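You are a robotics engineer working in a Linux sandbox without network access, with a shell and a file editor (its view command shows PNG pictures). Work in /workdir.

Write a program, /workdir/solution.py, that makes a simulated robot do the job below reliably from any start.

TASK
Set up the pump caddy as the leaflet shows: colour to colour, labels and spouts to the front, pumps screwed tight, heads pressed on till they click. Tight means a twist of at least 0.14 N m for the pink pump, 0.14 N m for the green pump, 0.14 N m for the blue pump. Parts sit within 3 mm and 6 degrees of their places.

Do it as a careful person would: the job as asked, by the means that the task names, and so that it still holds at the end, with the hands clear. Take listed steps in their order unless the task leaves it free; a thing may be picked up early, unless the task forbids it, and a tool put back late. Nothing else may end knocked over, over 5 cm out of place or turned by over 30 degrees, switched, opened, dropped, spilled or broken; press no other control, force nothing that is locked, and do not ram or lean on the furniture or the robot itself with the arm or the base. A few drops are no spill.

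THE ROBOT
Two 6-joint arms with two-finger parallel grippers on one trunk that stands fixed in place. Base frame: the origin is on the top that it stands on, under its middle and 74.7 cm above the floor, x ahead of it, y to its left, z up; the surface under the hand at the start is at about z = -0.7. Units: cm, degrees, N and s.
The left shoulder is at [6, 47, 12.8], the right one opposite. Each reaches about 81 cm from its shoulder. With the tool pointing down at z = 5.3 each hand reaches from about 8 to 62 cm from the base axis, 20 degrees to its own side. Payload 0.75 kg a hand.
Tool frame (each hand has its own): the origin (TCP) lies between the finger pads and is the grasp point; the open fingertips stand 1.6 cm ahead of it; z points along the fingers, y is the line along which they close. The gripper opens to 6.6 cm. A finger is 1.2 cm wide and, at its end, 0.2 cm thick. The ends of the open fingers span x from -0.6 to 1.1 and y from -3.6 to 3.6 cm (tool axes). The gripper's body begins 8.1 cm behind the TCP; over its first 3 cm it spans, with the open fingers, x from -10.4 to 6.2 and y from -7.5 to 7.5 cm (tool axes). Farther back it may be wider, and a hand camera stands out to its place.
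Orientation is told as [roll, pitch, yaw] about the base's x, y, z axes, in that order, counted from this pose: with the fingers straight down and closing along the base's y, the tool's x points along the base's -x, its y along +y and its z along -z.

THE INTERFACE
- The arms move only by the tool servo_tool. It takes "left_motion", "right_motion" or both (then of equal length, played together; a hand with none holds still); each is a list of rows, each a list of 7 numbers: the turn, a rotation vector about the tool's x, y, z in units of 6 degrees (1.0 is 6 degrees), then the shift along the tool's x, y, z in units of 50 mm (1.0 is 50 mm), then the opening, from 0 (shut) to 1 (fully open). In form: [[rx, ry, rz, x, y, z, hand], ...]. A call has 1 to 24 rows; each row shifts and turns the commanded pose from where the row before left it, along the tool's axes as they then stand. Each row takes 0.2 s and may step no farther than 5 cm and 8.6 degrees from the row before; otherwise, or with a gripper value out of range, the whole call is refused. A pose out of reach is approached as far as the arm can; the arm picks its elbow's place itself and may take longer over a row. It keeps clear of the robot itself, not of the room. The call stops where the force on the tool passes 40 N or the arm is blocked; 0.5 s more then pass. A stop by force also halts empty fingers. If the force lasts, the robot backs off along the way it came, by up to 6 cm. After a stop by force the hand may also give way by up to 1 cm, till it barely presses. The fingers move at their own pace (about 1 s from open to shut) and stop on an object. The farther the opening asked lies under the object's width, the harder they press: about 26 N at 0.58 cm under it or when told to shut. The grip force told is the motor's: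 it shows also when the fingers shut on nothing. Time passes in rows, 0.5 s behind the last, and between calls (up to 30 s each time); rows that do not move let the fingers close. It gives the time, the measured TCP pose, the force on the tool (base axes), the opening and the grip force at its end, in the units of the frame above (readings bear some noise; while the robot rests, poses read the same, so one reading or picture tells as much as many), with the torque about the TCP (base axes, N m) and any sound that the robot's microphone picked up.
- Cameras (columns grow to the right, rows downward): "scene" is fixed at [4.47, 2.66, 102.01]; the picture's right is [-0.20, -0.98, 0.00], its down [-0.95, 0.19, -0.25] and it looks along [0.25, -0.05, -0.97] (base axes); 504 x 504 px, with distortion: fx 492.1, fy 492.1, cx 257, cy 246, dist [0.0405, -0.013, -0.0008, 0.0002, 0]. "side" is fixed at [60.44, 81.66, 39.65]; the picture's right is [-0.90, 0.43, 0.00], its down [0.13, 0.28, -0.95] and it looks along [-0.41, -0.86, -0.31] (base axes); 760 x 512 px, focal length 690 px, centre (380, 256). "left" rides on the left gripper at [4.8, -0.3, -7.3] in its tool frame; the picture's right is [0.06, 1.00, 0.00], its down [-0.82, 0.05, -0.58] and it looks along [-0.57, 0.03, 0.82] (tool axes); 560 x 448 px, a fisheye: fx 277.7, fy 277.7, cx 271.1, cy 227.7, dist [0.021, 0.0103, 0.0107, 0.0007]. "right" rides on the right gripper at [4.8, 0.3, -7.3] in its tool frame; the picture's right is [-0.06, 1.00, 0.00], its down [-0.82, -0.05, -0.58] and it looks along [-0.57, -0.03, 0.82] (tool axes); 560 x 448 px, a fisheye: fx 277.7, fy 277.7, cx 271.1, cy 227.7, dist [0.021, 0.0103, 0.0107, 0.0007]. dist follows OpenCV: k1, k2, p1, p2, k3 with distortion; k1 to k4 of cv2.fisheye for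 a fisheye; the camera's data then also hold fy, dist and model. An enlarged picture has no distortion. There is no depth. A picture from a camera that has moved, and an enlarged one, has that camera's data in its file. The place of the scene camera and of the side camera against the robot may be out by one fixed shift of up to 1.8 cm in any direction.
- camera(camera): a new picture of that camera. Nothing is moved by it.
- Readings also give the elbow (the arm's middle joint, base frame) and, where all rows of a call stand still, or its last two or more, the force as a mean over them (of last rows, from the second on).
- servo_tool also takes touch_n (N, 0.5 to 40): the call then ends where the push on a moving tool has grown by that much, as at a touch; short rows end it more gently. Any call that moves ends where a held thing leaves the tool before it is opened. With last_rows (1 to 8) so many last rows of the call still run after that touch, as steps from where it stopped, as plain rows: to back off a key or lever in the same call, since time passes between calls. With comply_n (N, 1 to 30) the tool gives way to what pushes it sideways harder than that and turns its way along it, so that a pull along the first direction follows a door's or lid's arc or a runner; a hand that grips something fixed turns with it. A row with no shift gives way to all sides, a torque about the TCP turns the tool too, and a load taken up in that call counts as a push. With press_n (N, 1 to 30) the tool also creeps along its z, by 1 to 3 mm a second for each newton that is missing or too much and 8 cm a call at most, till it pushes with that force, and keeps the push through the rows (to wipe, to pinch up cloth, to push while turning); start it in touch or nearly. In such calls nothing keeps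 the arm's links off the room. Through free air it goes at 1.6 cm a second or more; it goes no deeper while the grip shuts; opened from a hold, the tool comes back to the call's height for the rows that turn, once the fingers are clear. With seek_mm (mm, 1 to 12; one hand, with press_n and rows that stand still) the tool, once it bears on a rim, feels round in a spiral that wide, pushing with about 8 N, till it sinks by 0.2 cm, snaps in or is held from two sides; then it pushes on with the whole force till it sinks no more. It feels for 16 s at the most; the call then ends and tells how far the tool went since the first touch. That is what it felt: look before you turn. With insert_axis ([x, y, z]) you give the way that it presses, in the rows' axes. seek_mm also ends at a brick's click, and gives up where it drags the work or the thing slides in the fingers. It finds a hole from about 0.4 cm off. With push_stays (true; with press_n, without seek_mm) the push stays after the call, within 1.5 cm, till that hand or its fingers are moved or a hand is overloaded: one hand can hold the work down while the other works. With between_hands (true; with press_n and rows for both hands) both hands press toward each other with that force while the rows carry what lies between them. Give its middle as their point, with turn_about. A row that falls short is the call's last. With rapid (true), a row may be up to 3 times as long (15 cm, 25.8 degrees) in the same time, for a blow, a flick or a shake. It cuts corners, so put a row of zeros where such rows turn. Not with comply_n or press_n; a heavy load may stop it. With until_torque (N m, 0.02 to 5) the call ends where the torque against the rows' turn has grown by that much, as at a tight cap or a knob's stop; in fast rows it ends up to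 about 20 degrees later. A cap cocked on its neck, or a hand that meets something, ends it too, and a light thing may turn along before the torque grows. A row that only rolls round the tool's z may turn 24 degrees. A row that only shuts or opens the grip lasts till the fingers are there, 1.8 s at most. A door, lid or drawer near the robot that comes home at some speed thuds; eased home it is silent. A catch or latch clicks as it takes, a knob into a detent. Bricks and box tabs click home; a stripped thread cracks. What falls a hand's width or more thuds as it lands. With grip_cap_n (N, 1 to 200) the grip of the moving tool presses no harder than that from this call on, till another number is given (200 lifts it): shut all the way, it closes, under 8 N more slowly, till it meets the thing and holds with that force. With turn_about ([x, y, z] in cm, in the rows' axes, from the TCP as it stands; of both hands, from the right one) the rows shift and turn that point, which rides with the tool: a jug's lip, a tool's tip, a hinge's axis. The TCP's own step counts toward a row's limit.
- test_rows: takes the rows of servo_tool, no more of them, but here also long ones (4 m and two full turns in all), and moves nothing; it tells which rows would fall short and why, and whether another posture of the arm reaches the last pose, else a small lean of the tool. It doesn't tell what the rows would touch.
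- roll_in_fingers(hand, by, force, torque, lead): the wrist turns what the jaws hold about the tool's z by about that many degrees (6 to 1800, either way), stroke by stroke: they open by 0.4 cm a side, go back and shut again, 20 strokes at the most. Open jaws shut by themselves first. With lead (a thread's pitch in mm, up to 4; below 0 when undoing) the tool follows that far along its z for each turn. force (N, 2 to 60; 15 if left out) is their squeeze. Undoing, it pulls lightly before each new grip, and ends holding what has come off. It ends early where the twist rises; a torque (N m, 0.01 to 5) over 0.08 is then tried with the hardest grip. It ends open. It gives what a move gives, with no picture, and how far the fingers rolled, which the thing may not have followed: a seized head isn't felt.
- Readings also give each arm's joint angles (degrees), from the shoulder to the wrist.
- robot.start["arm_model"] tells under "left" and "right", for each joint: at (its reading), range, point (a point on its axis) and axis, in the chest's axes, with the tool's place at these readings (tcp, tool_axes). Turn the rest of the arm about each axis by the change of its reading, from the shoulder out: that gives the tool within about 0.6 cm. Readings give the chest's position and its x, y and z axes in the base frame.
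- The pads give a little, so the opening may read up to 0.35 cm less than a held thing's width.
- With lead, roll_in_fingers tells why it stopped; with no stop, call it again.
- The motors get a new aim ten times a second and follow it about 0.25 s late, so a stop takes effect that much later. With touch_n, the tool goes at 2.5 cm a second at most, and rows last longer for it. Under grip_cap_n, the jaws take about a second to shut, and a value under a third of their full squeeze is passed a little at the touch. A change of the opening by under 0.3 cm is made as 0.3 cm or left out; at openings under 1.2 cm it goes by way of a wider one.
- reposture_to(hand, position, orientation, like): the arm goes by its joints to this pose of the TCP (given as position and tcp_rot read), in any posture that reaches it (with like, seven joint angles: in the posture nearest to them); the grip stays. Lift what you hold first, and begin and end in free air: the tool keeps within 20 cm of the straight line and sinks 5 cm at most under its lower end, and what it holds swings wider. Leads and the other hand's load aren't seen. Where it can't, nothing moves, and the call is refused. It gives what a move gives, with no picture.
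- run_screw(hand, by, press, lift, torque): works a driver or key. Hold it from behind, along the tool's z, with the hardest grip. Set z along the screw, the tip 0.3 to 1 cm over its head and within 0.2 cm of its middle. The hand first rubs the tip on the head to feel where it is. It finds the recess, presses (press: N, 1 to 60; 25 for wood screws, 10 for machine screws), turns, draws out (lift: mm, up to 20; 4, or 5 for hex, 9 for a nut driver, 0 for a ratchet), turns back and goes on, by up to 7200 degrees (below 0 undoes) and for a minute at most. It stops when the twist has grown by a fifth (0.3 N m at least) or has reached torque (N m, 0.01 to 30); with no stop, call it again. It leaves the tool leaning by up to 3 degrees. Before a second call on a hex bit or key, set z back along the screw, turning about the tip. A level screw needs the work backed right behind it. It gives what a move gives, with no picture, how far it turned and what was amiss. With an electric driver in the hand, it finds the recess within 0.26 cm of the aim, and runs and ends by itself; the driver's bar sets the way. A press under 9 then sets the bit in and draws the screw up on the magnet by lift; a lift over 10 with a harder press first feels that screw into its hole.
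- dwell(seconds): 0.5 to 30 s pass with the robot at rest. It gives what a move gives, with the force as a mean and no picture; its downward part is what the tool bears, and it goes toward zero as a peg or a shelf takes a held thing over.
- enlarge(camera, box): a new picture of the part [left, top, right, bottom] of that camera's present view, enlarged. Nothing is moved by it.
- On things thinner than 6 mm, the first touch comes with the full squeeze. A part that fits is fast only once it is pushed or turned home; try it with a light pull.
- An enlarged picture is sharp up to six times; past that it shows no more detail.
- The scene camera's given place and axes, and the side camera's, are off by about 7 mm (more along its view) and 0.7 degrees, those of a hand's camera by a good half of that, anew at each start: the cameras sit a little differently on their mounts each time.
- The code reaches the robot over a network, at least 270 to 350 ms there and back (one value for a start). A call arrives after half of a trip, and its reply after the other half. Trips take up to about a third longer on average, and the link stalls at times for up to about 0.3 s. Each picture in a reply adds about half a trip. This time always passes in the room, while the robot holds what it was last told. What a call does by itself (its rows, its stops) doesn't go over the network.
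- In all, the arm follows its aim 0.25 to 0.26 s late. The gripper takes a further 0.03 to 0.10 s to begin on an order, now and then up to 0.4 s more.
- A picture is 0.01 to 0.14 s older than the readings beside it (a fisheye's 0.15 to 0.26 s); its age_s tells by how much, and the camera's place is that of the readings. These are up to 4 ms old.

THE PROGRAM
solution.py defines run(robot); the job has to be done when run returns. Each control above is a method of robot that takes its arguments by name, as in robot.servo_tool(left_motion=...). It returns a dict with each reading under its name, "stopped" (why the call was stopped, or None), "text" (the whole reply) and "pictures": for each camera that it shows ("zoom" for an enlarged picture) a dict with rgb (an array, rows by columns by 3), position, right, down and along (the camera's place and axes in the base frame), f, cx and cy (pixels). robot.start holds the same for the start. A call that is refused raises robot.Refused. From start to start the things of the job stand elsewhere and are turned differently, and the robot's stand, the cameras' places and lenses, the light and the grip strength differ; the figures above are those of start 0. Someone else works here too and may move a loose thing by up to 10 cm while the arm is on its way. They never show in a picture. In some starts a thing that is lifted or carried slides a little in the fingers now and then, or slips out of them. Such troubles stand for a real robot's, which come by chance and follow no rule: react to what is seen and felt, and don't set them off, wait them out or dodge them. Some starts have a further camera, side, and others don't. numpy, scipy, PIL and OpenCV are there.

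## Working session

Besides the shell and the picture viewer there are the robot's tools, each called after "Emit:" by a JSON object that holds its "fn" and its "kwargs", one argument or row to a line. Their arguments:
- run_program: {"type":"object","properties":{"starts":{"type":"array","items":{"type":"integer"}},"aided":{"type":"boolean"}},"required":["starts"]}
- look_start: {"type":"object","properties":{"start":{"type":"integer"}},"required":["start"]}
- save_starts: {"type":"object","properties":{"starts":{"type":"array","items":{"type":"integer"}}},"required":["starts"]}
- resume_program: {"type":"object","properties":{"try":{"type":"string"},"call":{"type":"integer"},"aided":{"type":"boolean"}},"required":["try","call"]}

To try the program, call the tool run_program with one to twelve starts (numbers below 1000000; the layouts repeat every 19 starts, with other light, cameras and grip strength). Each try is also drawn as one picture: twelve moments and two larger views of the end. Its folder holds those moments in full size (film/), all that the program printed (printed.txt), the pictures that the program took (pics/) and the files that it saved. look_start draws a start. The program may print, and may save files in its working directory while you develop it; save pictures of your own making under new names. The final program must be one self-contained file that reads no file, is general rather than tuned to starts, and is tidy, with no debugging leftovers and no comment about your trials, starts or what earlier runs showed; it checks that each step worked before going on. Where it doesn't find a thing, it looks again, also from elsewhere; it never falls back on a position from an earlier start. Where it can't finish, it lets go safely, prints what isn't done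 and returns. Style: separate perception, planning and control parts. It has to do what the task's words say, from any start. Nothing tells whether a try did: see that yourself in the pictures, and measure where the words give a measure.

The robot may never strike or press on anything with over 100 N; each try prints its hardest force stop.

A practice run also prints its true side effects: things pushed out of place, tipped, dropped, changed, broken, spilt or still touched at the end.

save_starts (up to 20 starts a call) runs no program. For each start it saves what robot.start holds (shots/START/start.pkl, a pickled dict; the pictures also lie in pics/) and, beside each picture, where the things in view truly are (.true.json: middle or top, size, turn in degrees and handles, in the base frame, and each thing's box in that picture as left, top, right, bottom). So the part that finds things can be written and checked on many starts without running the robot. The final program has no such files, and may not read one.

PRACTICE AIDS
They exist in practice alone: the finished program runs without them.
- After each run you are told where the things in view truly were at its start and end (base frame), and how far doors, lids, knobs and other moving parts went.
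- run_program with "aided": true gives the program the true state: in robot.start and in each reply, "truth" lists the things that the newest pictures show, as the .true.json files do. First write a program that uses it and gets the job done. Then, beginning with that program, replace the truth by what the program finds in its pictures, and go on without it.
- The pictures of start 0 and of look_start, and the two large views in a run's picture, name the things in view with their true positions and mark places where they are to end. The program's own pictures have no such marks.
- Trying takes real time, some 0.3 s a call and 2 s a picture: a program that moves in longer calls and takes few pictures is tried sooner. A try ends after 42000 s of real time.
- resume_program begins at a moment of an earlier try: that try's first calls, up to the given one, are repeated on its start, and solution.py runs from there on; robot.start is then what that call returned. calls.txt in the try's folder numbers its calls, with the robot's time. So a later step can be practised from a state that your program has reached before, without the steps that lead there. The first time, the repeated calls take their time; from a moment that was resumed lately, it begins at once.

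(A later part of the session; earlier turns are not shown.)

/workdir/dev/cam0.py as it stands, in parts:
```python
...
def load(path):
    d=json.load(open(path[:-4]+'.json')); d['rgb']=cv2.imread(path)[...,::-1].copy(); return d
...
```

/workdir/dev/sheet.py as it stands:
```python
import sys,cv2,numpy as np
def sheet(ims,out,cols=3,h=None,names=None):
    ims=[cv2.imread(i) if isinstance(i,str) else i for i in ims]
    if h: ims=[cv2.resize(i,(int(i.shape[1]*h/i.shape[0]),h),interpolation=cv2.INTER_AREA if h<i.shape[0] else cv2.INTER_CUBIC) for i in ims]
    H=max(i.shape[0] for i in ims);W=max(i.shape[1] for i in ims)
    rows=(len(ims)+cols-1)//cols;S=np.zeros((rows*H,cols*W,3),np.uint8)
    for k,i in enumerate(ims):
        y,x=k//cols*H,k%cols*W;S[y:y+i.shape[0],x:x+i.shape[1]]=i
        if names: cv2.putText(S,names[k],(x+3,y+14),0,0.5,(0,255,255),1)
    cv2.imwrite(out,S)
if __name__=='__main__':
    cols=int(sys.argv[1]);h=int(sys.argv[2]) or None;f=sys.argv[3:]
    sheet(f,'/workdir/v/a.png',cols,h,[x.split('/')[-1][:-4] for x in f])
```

Emit:
{"fn": "run_program", "kwargs": {
  "starts": [0,1,2,3,4,5,6,7,8,9,10,11],
  "aided": true
}}

```text
start 0: the program ran to its end; ended at 11 s after 5 calls; force stops 0; side effects: none; picture: runs/007_start0/film.png
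truly, at the start (base frame, cm): pink shampoo bottle middle [31.1, 24.8, 5.4], turned -28.0 degrees; green conditioner bottle middle [39.6, 11.2, 5.4], turned -67.0 degrees; blue body wash bottle middle [42.5, 31.8, 2.6], turned 99.0 degrees; drip trough middle [43.8, -5.8, 1.2], turned -99.0 degrees; pink pump middle [22.7, -28.5, 6.4], turned -99.0 degrees; pink pump head middle [29.3, -21.4, 1.3], turned -99.0 degrees; green pump middle [36.5, -30.5, 6.4], turned -99.0 degrees; green pump head middle [22.4, -20.3, 1.3], turned -99.0 degrees; blue pump middle [29.6, -29.5, 6.4], turned -99.0 degrees; blue pump head middle [36.2, -22.4, 1.3], turned -99.0 degrees; pump caddy middle [29.4, -3.7, 2.0], turned -99.0 degrees; caddy work board middle [45.2, -6.1, 3.9], turned -99.0 degrees; caddy leaflet middle [62.8, -2.6, 13.4], turned -99.0 degrees; orange coupling middle [37.5, 37.3, 1.0], turned -106.0 degrees; green coupling middle [28.2, 38.7, 1.0], turned -106.0 degrees; inlet block middle [54.4, 38.6, 4.1], turned -99.0 degrees
truly, at the end (base frame, cm): pink shampoo bottle middle [31.1, 24.8, 5.4], turned -28.0 degrees; green conditioner bottle middle [39.6, 11.2, 5.4], turned -67.0 degrees; blue body wash bottle middle [42.5, 31.8, 2.6], turned 99.0 degrees; drip trough middle [43.8, -5.8, 1.2], turned -99.0 degrees; pink pump middle [22.7, -28.5, 6.4], turned -99.0 degrees; pink pump head middle [29.3, -21.4, 1.3], turned -99.0 degrees; green pump middle [36.5, -30.5, 6.4], turned -99.0 degrees; green pump head middle [22.4, -20.3, 1.3], turned -99.0 degrees; blue pump middle [29.6, -29.5, 6.4], turned -99.0 degrees; blue pump head middle [36.2, -22.4, 1.3], turned -99.0 degrees; blue pyjama shorts middle [24.1, -64.5, 2.6], its own corners (two of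 the hem, then the upper outer ends) [[22.4, -69.0, -0.6], [34.1, -70.2, -0.6], [37.1, -59.6, -0.3], [22.7, -54.9, -0.4]], the middle of its top edge [32.0, -63.5, -0.6], 19% lying open; blue coupling middle [33.7, 43.9, 1.0], turned -106.0 degrees; green coupling middle [28.2, 38.7, 1.0], turned -106.0 degrees; pink coupling middle [43.0, 42.5, 1.0], turned -106.0 degrees; orange coupling middle [37.5, 37.3, 1.0], turned -106.0 degrees; dosing pump middle [56.4, 60.5, 5.6], turned -99.0 degrees
left None [-24.32 -25.54 104.92  -0.02 100.66 -24.35] [-26.84 -25.73 105.80   1.47 100.40 -26.60]
right None [-24.17 -25.52 104.91  -0.02 100.66 -24.25] [-25.49 -25.52 105.61   0.94 100.43 -25.40]

start 1: the program ran to its end; ended at 11 s after 5 calls; force stops 0; side effects: none; picture: runs/007_start1/film.png
truly, at the start (base frame, cm): pink shampoo bottle middle [38.1, -11.4, 6.1], turned -149.0 degrees; green conditioner bottle middle [9.0, 14.1, 5.2], turned -112.0 degrees; blue body wash bottle middle [35.8, 30.9, 3.3], turned -22.0 degrees; drip trough middle [39.5, 2.1, 1.8], turned 57.0 degrees; pink pump middle [19.5, -31.0, 7.0], turned -94.0 degrees; pink pump head middle [25.5, -23.4, 2.0], turned -94.0 degrees; green pump middle [33.5, -31.9, 7.0], turned -94.0 degrees; green pump head middle [18.5, -23.0, 2.0], turned -94.0 degrees; blue pump middle [26.5, -31.5, 7.0], turned -94.0 degrees; blue pump head middle [32.5, -23.9, 2.0], turned -94.0 degrees; inlet block middle [45.5, 38.4, 4.7], turned -94.0 degrees; dosing pump middle [45.7, 60.5, 6.3], turned -94.0 degrees; pink coupling middle [33.8, 41.4, 1.6], turned -102.0 degrees; tube chart middle [60.7, 51.0, 14.1], turned -94.0 degrees; orange coupling middle [28.7, 35.8, 1.6], turned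 -102.0 degrees; blue coupling middle [24.4, 42.0, 1.6], turned -102.0 degrees
truly, at the end (base frame, cm): pink shampoo bottle middle [38.1, -11.4, 6.1], turned -149.0 degrees; green conditioner bottle middle [9.0, 14.1, 5.2], turned -112.0 degrees; blue body wash bottle middle [35.8, 30.9, 3.3], turned -22.0 degrees; drip trough middle [39.5, 2.1, 1.8], turned 57.0 degrees; pink pump middle [19.5, -31.0, 7.0], turned -94.0 degrees; pink pump head middle [25.5, -23.4, 2.0], turned -94.0 degrees; green pump middle [33.5, -31.9, 7.0], turned -94.0 degrees; green pump head middle [18.5, -23.0, 2.0], turned -94.0 degrees; blue pump middle [26.5, -31.5, 7.0], turned -94.0 degrees; blue pump head middle [32.5, -23.9, 2.0], turned -94.0 degrees; blue pyjama shorts middle [23.9, -66.8, 3.2], its own corners (two of the hem, then the upper outer ends) [[22.6, -71.5, 0.1], [34.4, -71.7, 0.1], [36.5, -60.9, 0.4], [21.7, -57.4, 0.2]], the middle of its top edge [31.7, -65.2, 0.1], 19% lying open; blue coupling middle [24.4, 42.0, 1.6], turned -102.0 degrees; dosing pump middle [45.7, 60.5, 6.3], turned -94.0 degrees; pink coupling middle [33.8, 41.4, 1.6], turned -102.0 degrees; green coupling middle [19.3, 36.4, 1.6], turned -102.0 degrees; orange coupling middle [28.7, 35.8, 1.6], turned -102.0 degrees
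left None [-24.17 -25.52 104.89  -0.03 100.68 -24.22] [-24.76 -25.80 105.10   0.51 100.82 -24.60]
right None [-24.28 -25.50 104.87  -0.02 100.66 -24.33] [-25.01 -25.89 105.30   0.58 100.58 -24.91]

start 2: the program ran to its end; ended at 13 s after 6 calls; force stops 0; side effects: none; picture: runs/007_start2/film.png
truly, at the start (base frame, cm): pink shampoo bottle middle [49.3, 18.7, 6.0], turned 6.0 degrees; green conditioner bottle middle [20.2, 16.7, 6.0], turned 150.0 degrees; blue body wash bottle middle [41.4, 16.6, 6.0], turned 76.0 degrees; drip trough middle [42.8, -6.3, 1.7], turned -94.0 degrees; pink pump middle [23.5, -30.4, 6.9], turned -94.0 degrees; pink pump head middle [29.6, -22.9, 1.9], turned -94.0 degrees; green pump middle [37.5, -31.5, 6.9], turned -94.0 degrees; green pump head middle [22.6, -22.4, 1.9], turned -94.0 degrees; blue pump middle [30.5, -31.0, 6.9], turned -94.0 degrees; blue pump head middle [38.1, -21.4, 1.9], turned 134.0 degrees; pump caddy middle [28.4, -5.2, 2.5], turned -94.0 degrees; caddy work board middle [44.3, -6.4, 4.5], turned -94.0 degrees; caddy leaflet middle [61.6, -1.7, 14.0], turned -94.0 degrees; orange coupling middle [33.4, 36.2, 1.5], turned -102.0 degrees; blue pyjama shorts middle [27.6, -66.3, 3.1], its own corners (two of the hem, then the upper outer ends) [[26.2, -70.9, -0.1], [38.0, -71.2, 0.0], [40.2, -60.5, 0.3], [25.5, -56.8, 0.1]], the middle of its top edge [35.4, -64.7, 0.0], 19% lying open; green coupling middle [24.0, 36.9, 1.5], turned -102.0 degrees
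truly, at the end (base frame, cm): pink shampoo bottle middle [49.3, 18.7, 6.0], turned 6.0 degrees; green conditioner bottle middle [20.2, 16.7, 6.0], turned 150.0 degrees; blue body wash bottle middle [41.4, 16.6, 6.0], turned 76.0 degrees; drip trough middle [42.8, -6.3, 1.7], turned -94.0 degrees; pink pump middle [23.5, -30.4, 6.9], turned -94.0 degrees; pink pump head middle [29.6, -22.9, 1.9], turned -94.0 degrees; green pump middle [37.5, -31.5, 6.9], turned -94.0 degrees; green pump head middle [22.6, -22.4, 1.9], turned -94.0 degrees; blue pump middle [30.5, -31.0, 6.9], turned -94.0 degrees; blue pump head middle [38.1, -21.4, 1.9], turned 134.0 degrees; blue pyjama shorts middle [27.6, -66.3, 3.1], its own corners (two of the hem, then the upper outer ends) [[26.2, -70.9, -0.1], [38.0, -71.2, 0.0], [40.2, -60.5, 0.3], [25.5, -56.8, 0.1]], the middle of its top edge [35.4, -64.7, 0.0], 19% lying open; blue coupling middle [29.2, 42.6, 1.5], turned -102.0 degrees; green coupling middle [24.0, 36.9, 1.5], turned -102.0 degrees; pink coupling middle [38.5, 41.9, 1.5], turned -102.0 degrees; dosing pump middle [50.6, 60.8, 6.2], turned -94.0 degrees; orange coupling middle [33.4, 36.2, 1.5], turned -102.0 degrees
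left None [-24.19 -25.53 104.90  -0.02 100.67 -24.23] [-26.02 -25.51 105.44   1.42 100.61 -25.97]
right None [-24.25 -25.53 104.89  -0.02 100.68 -24.30] [-25.49 -25.92 105.30   0.81 100.82 -25.29]

start 3: the program ran to its end; ended at 12 s after 5 calls; force stops 0; side effects: none; picture: runs/007_start3/film.png
truly, at the start (base frame, cm): pink shampoo bottle middle [13.3, 18.5, 4.9], turned 164.0 degrees; green conditioner bottle middle [43.5, -5.1, 5.8], turned 44.0 degrees; blue body wash bottle middle [44.0, 27.1, 5.8], turned -84.0 degrees; drip trough middle [42.9, 12.2, 1.6], turned 89.0 degrees; pink pump middle [24.8, -27.8, 6.8], turned -91.0 degrees; pink pump head middle [29.7, -18.1, 1.7], turned 156.0 degrees; green pump middle [38.8, -27.9, 6.8], turned -91.0 degrees; green pump head middle [23.4, -19.8, 1.7], turned -91.0 degrees; blue pump middle [31.8, -27.8, 6.8], turned -91.0 degrees; blue pump head middle [37.4, -19.9, 1.7], turned -91.0 degrees; pump caddy middle [28.1, -2.3, 2.4], turned -91.0 degrees; caddy work board middle [44.1, -2.5, 4.3], turned -91.0 degrees; caddy leaflet middle [61.0, 3.4, 13.8], turned -91.0 degrees; orange coupling middle [30.4, 39.4, 1.4], turned -99.0 degrees
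truly, at the end (base frame, cm): pink shampoo bottle middle [13.3, 18.5, 4.9], turned 164.0 degrees; green conditioner bottle middle [43.5, -5.1, 5.8], turned 44.0 degrees; blue body wash bottle middle [44.0, 27.1, 5.8], turned -84.0 degrees; drip trough middle [42.9, 12.2, 1.6], turned 89.0 degrees; pink pump middle [24.8, -27.8, 6.8], turned -91.0 degrees; pink pump head middle [29.7, -18.1, 1.7], turned 156.0 degrees; green pump middle [38.8, -27.9, 6.8], turned -91.0 degrees; green pump head middle [23.4, -19.8, 1.7], turned -91.0 degrees; blue pump middle [31.8, -27.8, 6.8], turned -91.0 degrees; blue pump head middle [37.4, -19.9, 1.7], turned -91.0 degrees; blue pyjama shorts middle [31.2, -63.2, 3.0], its own corners (two of the hem, then the upper outer ends) [[30.2, -68.0, -0.2], [42.0, -67.5, -0.2], [43.4, -56.6, 0.1], [28.5, -53.9, 0.0]], the middle of its top edge [38.9, -61.2, -0.2], 19% lying open; blue coupling middle [25.7, 45.5, 1.4], turned -99.0 degrees; pink coupling middle [35.1, 45.4, 1.4], turned -99.0 degrees; dosing pump middle [45.9, 65.0, 6.0], turned -91.0 degrees; green coupling middle [21.0, 39.5, 1.4], turned -99.0 degrees; orange coupling middle [30.4, 39.4, 1.4], turned -99.0 degrees
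left None [-24.23 -25.53 104.87  -0.02 100.70 -24.28] [-26.39 -25.52 105.88   1.49 100.12 -26.09]
right None [-24.23 -25.52 104.87  -0.02 100.70 -24.27] [-25.51 -25.64 105.20   0.68 100.93 -25.41]

start 4: the program ran to its end; ended at 12 s after 5 calls; force stops 0; side effects: none; picture: runs/007_start4/film.png
truly, at the start (base frame, cm): pink shampoo bottle middle [44.1, 30.8, 6.0], turned -133.0 degrees; green conditioner bottle middle [23.8, 29.1, 6.0], turned -144.0 degrees; blue body wash bottle middle [41.2, 16.8, 6.0], turned 163.0 degrees; drip trough middle [45.6, -3.9, 1.8], turned 132.0 degrees; pink pump middle [29.4, -25.3, 7.0], turned -87.0 degrees; pink pump head middle [34.2, -18.8, 1.9], turned 12.0 degrees; green pump middle [43.4, -24.5, 7.0], turned -87.0 degrees; green pump head middle [27.5, -17.4, 1.9], turned -87.0 degrees; blue pump middle [36.4, -24.9, 7.0], turned -87.0 degrees; blue pump head middle [41.5, -16.6, 1.9], turned -87.0 degrees; pump caddy middle [31.1, 0.3, 2.6], turned -87.0 degrees; caddy work board middle [47.0, 1.2, 4.5], turned -87.0 degrees; caddy leaflet middle [63.6, 8.1, 14.0], turned -87.0 degrees; orange coupling middle [30.7, 42.1, 1.6], turned -95.0 degrees; green coupling middle [21.3, 41.6, 1.6], turned -95.0 degrees; blue pyjama shorts middle [38.0, -60.3, 3.2], its own corners (two of the hem, then the upper outer ends) [[37.2, -65.1, 0.0], [49.0, -63.9, 0.0], [49.8, -52.9, 0.3], [34.7, -51.2, 0.2]], the middle of its top edge [45.5, -57.7, 0.0], 19% lying open
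truly, at the end (base frame, cm): pink shampoo bottle middle [44.1, 30.8, 6.0], turned -133.0 degrees; green conditioner bottle middle [23.8, 29.1, 6.0], turned -144.0 degrees; blue body wash bottle middle [41.2, 16.8, 6.0], turned 163.0 degrees; drip trough middle [45.6, -3.9, 1.8], turned 132.0 degrees; pink pump middle [29.4, -25.3, 7.0], turned -87.0 degrees; pink pump head middle [34.2, -18.8, 1.9], turned 12.0 degrees; green pump middle [43.4, -24.5, 7.0], turned -87.0 degrees; green pump head middle [27.5, -17.4, 1.9], turned -87.0 degrees; blue pump middle [36.4, -24.9, 7.0], turned -87.0 degrees; blue pump head middle [41.5, -16.6, 1.9], turned -87.0 degrees; blue coupling middle [25.7, 47.9, 1.6], turned -95.0 degrees; blue pyjama shorts middle [38.0, -60.3, 3.2], its own corners (two of the hem, then the upper outer ends) [[37.2, -65.1, 0.0], [49.0, -63.9, 0.0], [49.8, -52.9, 0.3], [34.7, -51.2, 0.2]], the middle of its top edge [45.5, -57.7, 0.0], 19% lying open; pink coupling middle [35.1, 48.4, 1.6], turned -95.0 degrees; orange coupling middle [30.7, 42.1, 1.6], turned -95.0 degrees; green coupling middle [21.3, 41.6, 1.6], turned -95.0 degrees; dosing pump middle [44.6, 68.7, 6.2], turned -87.0 degrees
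left None [-24.26 -25.52 104.91  -0.02 100.65 -24.31] [-26.41 -25.69 105.61   1.30 100.31 -26.11]
right None [-24.20 -25.55 104.94  -0.02 100.66 -24.25] [-25.26 -25.62 105.41   1.02 100.72 -25.11]

start 5: the program ran to its end; ended at 11 s after 5 calls; force stops 0; side effects: none; picture: runs/007_start5/film.png
truly, at the start (base frame, cm): pink shampoo bottle middle [43.4, 32.4, 6.0], turned -6.0 degrees; green conditioner bottle middle [29.3, 25.2, 6.0], turned 42.0 degrees; blue body wash bottle middle [26.8, 41.7, 3.2], turned -75.0 degrees; drip trough middle [41.4, 4.4, 1.7], turned 94.0 degrees; pink pump middle [27.9, -21.8, 6.9], turned -89.0 degrees; pink pump head middle [33.2, -13.7, 1.9], turned -89.0 degrees; green pump middle [41.9, -21.5, 6.9], turned -89.0 degrees; green pump head middle [26.3, -13.8, 1.9], turned -89.0 degrees; blue pump middle [34.9, -21.6, 6.9], turned -89.0 degrees; blue pump head middle [40.2, -13.5, 1.9], turned -89.0 degrees; pump caddy middle [30.3, 3.8, 2.5], turned -89.0 degrees; caddy work board middle [46.3, 4.1, 4.5], turned -89.0 degrees; caddy leaflet middle [63.0, 10.5, 14.0], turned -89.0 degrees; orange coupling middle [31.2, 45.5, 1.5], turned -97.0 degrees; green coupling middle [21.0, 45.3, 1.5], turned -111.0 degrees; inlet block middle [47.7, 49.7, 4.6], turned -89.0 degrees
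truly, at the end (base frame, cm): pink shampoo bottle middle [43.4, 32.4, 6.0], turned -6.0 degrees; green conditioner bottle middle [29.3, 25.2, 6.0], turned 42.0 degrees; blue body wash bottle middle [26.8, 41.7, 3.2], turned -75.0 degrees; drip trough middle [41.4, 4.4, 1.7], turned 94.0 degrees; pink pump middle [27.9, -21.8, 6.9], turned -89.0 degrees; pink pump head middle [33.2, -13.7, 1.9], turned -89.0 degrees; green pump middle [41.9, -21.5, 6.9], turned -89.0 degrees; green pump head middle [26.3, -13.8, 1.9], turned -89.0 degrees; blue pump middle [34.9, -21.6, 6.9], turned -89.0 degrees; blue pump head middle [40.2, -13.5, 1.9], turned -89.0 degrees; blue coupling middle [26.4, 51.4, 1.5], turned -97.0 degrees; blue pyjama shorts middle [35.5, -57.0, 3.1], its own corners (two of the hem, then the upper outer ends) [[34.5, -61.8, -0.1], [46.3, -61.0, -0.1], [47.5, -50.0, 0.3], [32.5, -47.8, 0.1]], the middle of its top edge [43.1, -54.7, 0.0], 19% lying open; pink coupling middle [35.8, 51.7, 1.5], turned -97.0 degrees; green coupling middle [21.0, 45.3, 1.5], turned -111.0 degrees; orange coupling middle [31.2, 45.5, 1.5], turned -97.0 degrees; inlet block middle [47.7, 49.7, 4.6], turned -89.0 degrees
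left None [-24.25 -25.53 104.85  -0.02 100.72 -24.30] [-26.10 -25.81 105.68   1.10 100.60 -26.02]
right None [-24.26 -25.54 104.87  -0.02 100.71 -24.31] [-26.02 -25.46 105.18   1.17 100.71 -25.92]

start 6: the program ran to its end; ended at 11 s after 5 calls; force stops 0; side effects: none; picture: runs/007_start6/film.png
truly, at the start (base frame, cm): pink shampoo bottle middle [49.3, 28.0, 5.5], turned 33.0 degrees; green conditioner bottle middle [7.8, 28.2, 4.6], turned 69.0 degrees; blue body wash bottle middle [35.3, 33.9, 5.5], turned 109.0 degrees; drip trough middle [46.3, 12.1, 1.2], turned 125.0 degrees; pink pump middle [26.7, -17.5, 6.4], turned -92.0 degrees; pink pump head middle [32.6, -9.7, 1.4], turned -92.0 degrees; green pump middle [40.7, -18.0, 6.4], turned -92.0 degrees; green pump head middle [25.6, -9.4, 1.4], turned -92.0 degrees; blue pump middle [33.7, -17.8, 6.4], turned -92.0 degrees; blue pump head middle [39.6, -10.0, 1.4], turned -92.0 degrees; pump caddy middle [30.7, 7.9, 2.0], turned -92.0 degrees; caddy work board middle [46.7, 7.2, 4.0], turned -92.0 degrees; caddy leaflet middle [63.8, 12.5, 13.5], turned -92.0 degrees; orange coupling middle [34.3, 49.5, 1.0], turned -100.0 degrees; green coupling middle [24.9, 49.9, 1.0], turned -100.0 degrees; inlet block middle [51.0, 52.6, 4.1], turned -92.0 degrees
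truly, at the end (base frame, cm): pink shampoo bottle middle [49.3, 28.0, 5.5], turned 33.0 degrees; green conditioner bottle middle [7.8, 28.2, 4.6], turned 69.0 degrees; blue body wash bottle middle [35.3, 33.9, 5.5], turned 109.0 degrees; drip trough middle [46.3, 12.1, 1.2], turned 125.0 degrees; pink pump middle [26.7, -17.5, 6.4], turned -92.0 degrees; pink pump head middle [32.6, -9.7, 1.4], turned -92.0 degrees; green pump middle [40.7, -18.0, 6.4], turned -92.0 degrees; green pump head middle [25.6, -9.4, 1.4], turned -92.0 degrees; blue pump middle [33.7, -17.8, 6.4], turned -92.0 degrees; blue pump head middle [39.6, -10.0, 1.4], turned -92.0 degrees; blue pyjama shorts middle [32.0, -53.1, 2.6], its own corners (two of the hem, then the upper outer ends) [[30.8, -57.8, -0.5], [42.6, -57.8, -0.5], [44.4, -46.9, -0.2], [29.6, -43.7, -0.4]], the middle of its top edge [39.7, -51.3, -0.5], 19% lying open; blue coupling middle [29.9, 55.7, 1.0], turned -100.0 degrees; green coupling middle [24.9, 49.9, 1.0], turned -100.0 degrees; orange coupling middle [34.3, 49.5, 1.0], turned -100.0 degrees; pink coupling middle [39.3, 55.3, 1.0], turned -100.0 degrees; inlet block middle [51.0, 52.6, 4.1], turned -92.0 degrees
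left None [-24.19 -25.47 104.85  -0.02 100.67 -24.24] [-25.51 -25.47 105.50   1.01 100.59 -25.19]
right None [-24.20 -25.49 104.88  -0.02 100.66 -24.25] [-25.79 -25.40 105.48   1.31 100.42 -25.50]

start 7: the program ran to its end; ended at 13 s after 6 calls; force stops 0; side effects: none; picture: runs/007_start7/film.png
truly, at the start (base frame, cm): pink shampoo bottle middle [45.6, 13.7, 6.1], turned 2.0 degrees; green conditioner bottle middle [22.2, 23.2, 6.1], turned -179.0 degrees; blue body wash bottle middle [38.5, 12.1, 6.1], turned 75.0 degrees; drip trough middle [41.5, -4.7, 1.9], turned -94.0 degrees; pink pump middle [22.2, -28.9, 7.1], turned -94.0 degrees; pink pump head middle [28.3, -21.3, 2.0], turned -94.0 degrees; green pump middle [36.2, -29.9, 7.1], turned -94.0 degrees; green pump head middle [21.3, -20.8, 2.0], turned -94.0 degrees; blue pump middle [29.2, -29.4, 7.1], turned -94.0 degrees; blue pump head middle [36.3, -20.3, 2.0], turned 117.0 degrees; pump caddy middle [27.0, -3.6, 2.7], turned -94.0 degrees; caddy work board middle [43.0, -4.8, 4.6], turned -94.0 degrees; caddy leaflet middle [60.2, 0.0, 14.1], turned -94.0 degrees; orange coupling middle [31.8, 37.9, 1.7], turned -102.0 degrees; green coupling middle [22.4, 38.5, 1.7], turned -102.0 degrees
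truly, at the end (base frame, cm): pink shampoo bottle middle [45.6, 13.7, 6.1], turned 2.0 degrees; green conditioner bottle middle [22.2, 23.2, 6.1], turned -179.0 degrees; blue body wash bottle middle [38.5, 12.1, 6.1], turned 75.0 degrees; drip trough middle [41.5, -4.7, 1.9], turned -94.0 degrees; pink pump middle [22.2, -28.9, 7.1], turned -94.0 degrees; pink pump head middle [28.3, -21.3, 2.0], turned -94.0 degrees; green pump middle [36.2, -29.9, 7.1], turned -94.0 degrees; green pump head middle [21.3, -20.8, 2.0], turned -94.0 degrees; blue pump middle [29.2, -29.4, 7.1], turned -94.0 degrees; blue pump head middle [36.3, -20.3, 2.0], turned 117.0 degrees; blue pyjama shorts middle [26.5, -64.7, 3.2], its own corners (two of the hem, then the upper outer ends) [[25.1, -69.3, 0.1], [36.9, -69.6, 0.1], [39.1, -58.8, 0.4], [24.3, -55.2, 0.3]], the middle of its top edge [34.2, -63.1, 0.1], 19% lying open; blue coupling middle [27.5, 44.2, 1.7], turned -102.0 degrees; pink coupling middle [36.9, 43.5, 1.7], turned -102.0 degrees; green coupling middle [22.4, 38.5, 1.7], turned -102.0 degrees; dosing pump middle [48.9, 62.5, 6.3], turned -94.0 degrees; orange coupling middle [31.8, 37.9, 1.7], turned -102.0 degrees
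left None [-24.21 -25.49 104.85  -0.02 100.69 -24.26] [-26.37 -25.11 105.37   1.50 100.61 -26.22]
right None [-24.22 -25.49 104.85  -0.02 100.67 -24.27] [-25.02 -25.39 105.15   0.89 100.67 -24.90]

start 8: the program ran to its end; ended at 12 s after 5 calls; force stops 0; side effects: none; picture: runs/007_start8/film.png
truly, at the start (base frame, cm): pink shampoo bottle middle [45.6, 17.5, 5.2], turned -110.0 degrees; green conditioner bottle middle [32.9, 9.5, 5.2], turned 138.0 degrees; blue body wash bottle middle [13.7, 23.3, 4.3], turned 43.0 degrees; drip trough middle [44.0, -5.9, 0.9], turned 77.0 degrees; pink pump middle [21.9, -32.5, 6.1], turned -94.0 degrees; pink pump head middle [28.0, -24.9, 1.1], turned -94.0 degrees; green pump middle [35.8, -33.6, 6.1], turned -94.0 degrees; green pump head middle [21.0, -24.4, 1.1], turned -94.0 degrees; blue pump middle [28.9, -33.0, 6.1], turned -94.0 degrees; blue pump head middle [35.0, -25.5, 1.1], turned -94.0 degrees; pump caddy middle [26.8, -7.3, 1.7], turned -94.0 degrees; caddy work board middle [42.8, -8.5, 3.7], turned -94.0 degrees; caddy leaflet middle [60.1, -3.9, 13.2], turned -94.0 degrees; orange coupling middle [32.0, 34.2, 0.7], turned -103.0 degrees; inlet block middle [48.8, 36.6, 3.8], turned -94.0 degrees; green coupling middle [22.6, 34.9, 0.7], turned -103.0 degrees
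truly, at the end (base frame, cm): pink shampoo bottle middle [45.6, 17.5, 5.2], turned -110.0 degrees; green conditioner bottle middle [32.9, 9.5, 5.2], turned 138.0 degrees; blue body wash bottle middle [13.7, 23.3, 4.3], turned 43.0 degrees; drip trough middle [44.0, -5.9, 0.9], turned 77.0 degrees; pink pump middle [21.9, -32.5, 6.1], turned -94.0 degrees; pink pump head middle [28.0, -24.9, 1.1], turned -94.0 degrees; green pump middle [35.8, -33.6, 6.1], turned -94.0 degrees; green pump head middle [21.0, -24.4, 1.1], turned -94.0 degrees; blue pump middle [28.9, -33.0, 6.1], turned -94.0 degrees; blue pump head middle [35.0, -25.5, 1.1], turned -94.0 degrees; blue pyjama shorts middle [25.8, -68.3, 2.3], its own corners (two of the hem, then the upper outer ends) [[24.4, -73.0, -0.9], [36.2, -73.3, -0.8], [38.5, -62.6, -0.5], [23.8, -58.8, -0.7]], the middle of its top edge [33.6, -66.8, -0.8], 19% lying open; blue coupling middle [27.8, 40.5, 0.7], turned -103.0 degrees; dosing pump middle [49.2, 58.7, 5.4], turned -94.0 degrees; pink coupling middle [37.1, 39.8, 0.7], turned -103.0 degrees; green coupling middle [22.6, 34.9, 0.7], turned -103.0 degrees; orange coupling middle [32.0, 34.2, 0.7], turned -103.0 degrees
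left None [-24.22 -25.50 104.90  -0.02 100.65 -24.26] [-26.10 -25.60 105.62   1.28 100.20 -26.01]
right None [-24.21 -25.50 104.87  -0.02 100.68 -24.26] [-25.09 -25.46 105.22   0.83 100.79 -24.90]

start 9: the program ran to its end; ended at 12 s after 5 calls; force stops 0; side effects: none; picture: runs/007_start9/film.png
truly, at the start (base frame, cm): pink shampoo bottle middle [44.6, 11.6, 6.0], turned 172.0 degrees; green conditioner bottle middle [35.3, 23.0, 6.0], turned -108.0 degrees; blue body wash bottle middle [26.1, 32.4, 3.2], turned 165.0 degrees; drip trough middle [41.9, -0.9, 1.7], turned 101.0 degrees; pink pump middle [23.4, -30.8, 6.9], turned -94.0 degrees; pink pump head middle [29.5, -23.2, 1.9], turned -94.0 degrees; green pump middle [37.3, -31.8, 6.9], turned -94.0 degrees; green pump head middle [22.5, -22.7, 1.9], turned -94.0 degrees; blue pump middle [30.3, -31.3, 6.9], turned -94.0 degrees; blue pump head middle [36.5, -23.7, 1.9], turned -94.0 degrees; pump caddy middle [28.3, -5.5, 2.5], turned -94.0 degrees; caddy work board middle [44.2, -6.7, 4.5], turned -94.0 degrees; caddy leaflet middle [61.5, -2.0, 14.0], turned -94.0 degrees; orange coupling middle [33.3, 35.9, 1.5], turned -103.0 degrees; green coupling middle [23.7, 36.7, 1.5], turned -108.0 degrees; inlet block middle [50.1, 38.4, 4.6], turned -94.0 degrees
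truly, at the end (base frame, cm): pink shampoo bottle middle [44.6, 11.6, 6.0], turned 172.0 degrees; green conditioner bottle middle [35.3, 23.0, 6.0], turned -108.0 degrees; blue body wash bottle middle [26.1, 32.4, 3.2], turned 165.0 degrees; drip trough middle [41.9, -0.9, 1.7], turned 101.0 degrees; pink pump middle [23.4, -30.8, 6.9], turned -94.0 degrees; pink pump head middle [29.5, -23.2, 1.9], turned -94.0 degrees; green pump middle [37.3, -31.8, 6.9], turned -94.0 degrees; green pump head middle [22.5, -22.7, 1.9], turned -94.0 degrees; blue pump middle [30.3, -31.3, 6.9], turned -94.0 degrees; blue pump head middle [36.5, -23.7, 1.9], turned -94.0 degrees; blue pyjama shorts middle [27.4, -66.6, 3.1], its own corners (two of the hem, then the upper outer ends) [[26.0, -71.2, 0.0], [37.9, -71.6, 0.0], [40.0, -60.8, 0.3], [25.3, -57.1, 0.1]], the middle of its top edge [35.2, -65.0, 0.0], 19% lying open; blue coupling middle [29.0, 42.3, 1.5], turned -103.0 degrees; pink coupling middle [38.4, 41.6, 1.5], turned -103.0 degrees; green coupling middle [23.7, 36.7, 1.5], turned -108.0 degrees; dosing pump middle [50.5, 60.5, 6.2], turned -94.0 degrees; orange coupling middle [33.3, 35.9, 1.5], turned -103.0 degrees
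left None [-24.26 -25.51 104.89  -0.02 100.67 -24.32] [-26.12 -25.79 105.77   1.28 100.37 -25.92]
right None [-24.20 -25.55 104.92  -0.02 100.67 -24.26] [-25.27 -25.53 105.30   1.00 100.62 -24.91]

start 10: the program ran to its end; ended at 14 s after 6 calls; force stops 0; side effects: none; picture: runs/007_start10/film.png
truly, at the start (base frame, cm): pink shampoo bottle middle [42.7, 18.1, 6.0], turned -169.0 degrees; green conditioner bottle middle [32.1, 7.3, 6.0], turned -126.0 degrees; blue body wash bottle middle [22.6, 22.6, 6.0], turned 124.0 degrees; drip trough middle [41.6, -2.7, 1.8], turned -112.0 degrees; pink pump middle [17.4, -32.8, 7.0], turned -102.0 degrees; pink pump head middle [24.7, -25.3, 1.9], turned -24.0 degrees; green pump middle [31.1, -35.7, 7.0], turned -102.0 degrees; green pump head middle [17.6, -24.6, 1.9], turned -102.0 degrees; blue pump middle [24.2, -34.3, 7.0], turned -102.0 degrees; blue pump head middle [31.3, -27.6, 1.9], turned -102.0 degrees; pump caddy middle [25.7, -8.5, 2.6], turned -102.0 degrees; caddy work board middle [41.3, -11.9, 4.5], turned -102.0 degrees; caddy leaflet middle [59.1, -9.6, 14.0], turned -102.0 degrees; orange coupling middle [36.4, 31.9, 1.6], turned -110.0 degrees; green coupling middle [27.2, 33.9, 1.6], turned -110.0 degrees; inlet block middle [53.4, 32.1, 4.7], turned -102.0 degrees
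truly, at the end (base frame, cm): pink shampoo bottle middle [42.7, 18.1, 6.0], turned -169.0 degrees; green conditioner bottle middle [32.1, 7.3, 6.0], turned -126.0 degrees; blue body wash bottle middle [22.6, 22.6, 6.0], turned 124.0 degrees; drip trough middle [41.6, -2.7, 1.8], turned -112.0 degrees; pink pump middle [17.4, -32.8, 7.0], turned -102.0 degrees; pink pump head middle [24.7, -25.3, 1.9], turned -24.0 degrees; green pump middle [31.1, -35.7, 7.0], turned -102.0 degrees; green pump head middle [17.6, -24.6, 1.9], turned -102.0 degrees; blue pump middle [24.2, -34.3, 7.0], turned -102.0 degrees; blue pump head middle [31.3, -27.6, 1.9], turned -102.0 degrees; blue pyjama shorts middle [16.5, -68.8, 3.1], its own corners (two of the hem, then the upper outer ends) [[14.5, -73.2, 0.0], [26.1, -75.2, 0.0], [29.8, -64.8, 0.3], [15.7, -59.2, 0.2]], the middle of its top edge [24.4, -68.3, 0.0], 19% lying open; blue coupling middle [33.1, 38.8, 1.6], turned -110.0 degrees; green coupling middle [27.2, 33.9, 1.6], turned -110.0 degrees; pink coupling middle [42.3, 36.8, 1.6], turned -110.0 degrees; orange coupling middle [36.4, 31.9, 1.6], turned -110.0 degrees; dosing pump middle [56.8, 53.9, 6.2], turned -102.0 degrees
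left None [-24.26 -25.50 104.88  -0.02 100.67 -24.31] [-26.60 -25.31 105.89   1.59 100.23 -26.33]
right None [-24.18 -25.53 104.89  -0.02 100.67 -24.23] [-25.29 -25.70 105.41   0.61 100.50 -25.07]

start 11: the program ran to its end; ended at 11 s after 5 calls; force stops 0; side effects: none; picture: runs/007_start11/film.png
truly, at the start (base frame, cm): pink shampoo bottle middle [36.6, 21.2, 6.1], turned 107.0 degrees; green conditioner bottle middle [46.9, 13.6, 6.1], turned -100.0 degrees; blue body wash bottle middle [26.4, 24.1, 6.1], turned 152.0 degrees; drip trough middle [45.9, -14.3, 1.9], turned 77.0 degrees; pink pump middle [25.2, -29.8, 7.1], turned -91.0 degrees; pink pump head middle [31.0, -21.5, 2.0], turned 177.0 degrees; green pump middle [39.2, -30.0, 7.1], turned -91.0 degrees; green pump head middle [23.5, -23.0, 2.0], turned 38.0 degrees; blue pump middle [32.2, -29.9, 7.1], turned -91.0 degrees; blue pump head middle [37.8, -22.0, 2.0], turned -91.0 degrees; pump caddy middle [28.4, -4.4, 2.7], turned -91.0 degrees; caddy work board middle [44.4, -4.5, 4.6], turned -91.0 degrees; caddy leaflet middle [61.4, 1.3, 14.1], turned -91.0 degrees; orange coupling middle [30.7, 37.4, 1.7], turned -99.0 degrees; green coupling middle [21.3, 37.4, 1.7], turned -99.0 degrees; inlet block middle [47.3, 40.9, 4.8], turned -91.0 degrees
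truly, at the end (base frame, cm): pink shampoo bottle middle [36.6, 21.2, 6.1], turned 107.0 degrees; green conditioner bottle middle [46.9, 13.6, 6.1], turned -100.0 degrees; blue body wash bottle middle [26.4, 24.1, 6.1], turned 152.0 degrees; drip trough middle [45.9, -14.3, 1.9], turned 77.0 degrees; pink pump middle [25.2, -29.8, 7.1], turned -91.0 degrees; pink pump head middle [31.0, -21.5, 2.0], turned 177.0 degrees; green pump middle [39.2, -30.0, 7.1], turned -91.0 degrees; green pump head middle [23.5, -23.0, 2.0], turned 38.0 degrees; blue pump middle [32.2, -29.9, 7.1], turned -91.0 degrees; blue pump head middle [37.8, -22.0, 2.0], turned -91.0 degrees; blue pyjama shorts middle [31.6, -65.3, 3.3], its own corners (two of the hem, then the upper outer ends) [[30.5, -70.1, 0.1], [42.3, -69.6, 0.1], [43.8, -58.7, 0.4], [28.9, -56.0, 0.3]], the middle of its top edge [39.2, -63.2, 0.1], 19% lying open; blue coupling middle [26.1, 43.4, 1.7], turned -99.0 degrees; pink coupling middle [35.5, 43.3, 1.7], turned -99.0 degrees; dosing pump middle [46.3, 63.0, 6.3], turned -91.0 degrees; orange coupling middle [30.7, 37.4, 1.7], turned -99.0 degrees; green coupling middle [21.3, 37.4, 1.7], turned -99.0 degrees
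left None [-24.18 -25.44 104.82  -0.02 100.66 -24.25] [-25.98 -25.39 105.65   1.43 100.26 -25.90]
right None [-24.25 -25.52 104.90  -0.02 100.67 -24.28] [-25.51 -25.69 105.44   1.00 100.53 -25.28]
```

```bash
cd /workdir && cat > dev/t8.py <<'EOF'
from dv import *
for s in (0,1,3):
    L=pickle.load(open(f'../runs/007_start{s}/log.pkl','rb'))
    for n,k,o in L:
        if 'left_position' in o: print(s,n,[ (a,len(b)) for a,b in k.items()],o['time_s'],o['left_position'],o['left_tcp_rot'],o['left_joint angles'],o['right_position'],o['right_tcp_rot'])
print(L[1][2]['text'][:1500])
EOF
cd dev && python3 t8.py; cd ..; python3 dev/sheet.py 4 420 runs/007_start*/pics/*[1-9]_scene.png
```

```text
0 start [] 0.0 [34.85, 6.56, 22.25] [0.8, 0.6, -0.1] [54.5, 31.8, 0.0, 44.7, 0.0, 104.5, 54.4] [30.3, -18.37, 29.12] [-0.5, 0.4, 0.0]
0 servo_tool [('left_motion', 21)] 4.9 [25.63, 56.34, 27.62] [-1.5, -0.3, 0.0] [-26.8, -25.7, 0.0, 105.8, 1.5, 100.4, -26.6] [30.31, -18.36, 29.12] [-0.5, 0.4, 0.0]
0 servo_tool [('right_motion', 20)] 9.8 [25.64, 56.3, 27.62] [-1.5, -0.3, 0.0] [-26.7, -25.7, 0.0, 105.8, 1.5, 100.4, -26.5] [25.83, -56.11, 27.65] [1.1, 0.0, 0.0]
1 start [] 0.0 [39.6, 46.97, 25.7] [0.1, 0.7, 0.1] [0.1, -3.8, 0.0, 88.9, -0.1, 95.6, 0.1] [36.95, -41.78, 26.18] [-0.2, 0.6, 0.1]
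1 servo_tool [('left_motion', 20)] 4.8 [25.83, 55.95, 28.01] [-0.5, -0.1, 0.1] [-24.8, -25.8, 0.0, 105.1, 0.5, 100.8, -24.6] [36.95, -41.77, 26.18] [-0.2, 0.6, 0.1]
1 servo_tool [('right_motion', 20)] 9.7 [25.83, 55.95, 28.01] [-0.5, -0.1, 0.1] [-24.8, -25.8, 0.0, 105.1, 0.5, 100.8, -24.6] [25.8, -56.0, 27.93] [0.5, -0.3, 0.0]
3 start [] 0.0 [28.89, 3.1, 26.02] [0.8, 0.4, 0.0] [62.5, 36.5, 0.0, 28.6, 0.0, 115.8, 62.4] [31.6, -27.49, 31.87] [-0.3, 0.4, 0.0]
3 servo_tool [('left_motion', 23)] 5.3 [25.83, 56.25, 27.5] [-1.5, -0.2, 0.1] [-26.4, -25.5, 0.0, 105.9, 1.5, 100.1, -26.1] [31.6, -27.49, 31.87] [-0.3, 0.4, 0.0]
3 servo_tool [('right_motion', 20)] 10.3 [25.84, 56.25, 27.5] [-1.5, -0.2, 0.1] [-26.4, -25.5, 0.0, 105.9, 1.5, 100.1, -26.1] [25.7, -56.15, 27.89] [0.8, 0.1, 0.0]
time_s: 5.3
left_position: [25.83, 56.25, 27.5]
left_tcp_rot: [-1.5, -0.2, 0.1]
left_contact_force: [0.1, -0.2, -0.9]
left_wrist_torque: [0.11, -0.1, 0.01]
left_width: 6.6
left_grip_force: 0.0
left_joint angles: [-26.4, -25.5, 0.0, 105.9, 1.5, 100.1, -26.1]
left_elbow: [-0.82, 43.7, 42.39]
right_position: [31.6, -27.49, 31.87]
right_tcp_rot: [-0.3, 0.4, 0.0]
right_contact_force: [0.8, 0.6, 1.1]
right_wrist_torque: [-0.08, 0.22, 0.02]
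right_width: 6.6
right_grip_force: 0.1
right_joint angles: [37.3, -4.3, 0.0, 77.6, 0.0, 107.4, 37.2]
right_elbow: [8.92, -44.8, 43.2]
left joints allow a turn about the tool's z of: [140.0, -200.0]
chest position: [0.01, -0.0, 12.79]
chest axes: [[1.0, 0.0, 0.0], [0.0, 1.0, 0.0], [0.0, 0.0, 1.0]]
```

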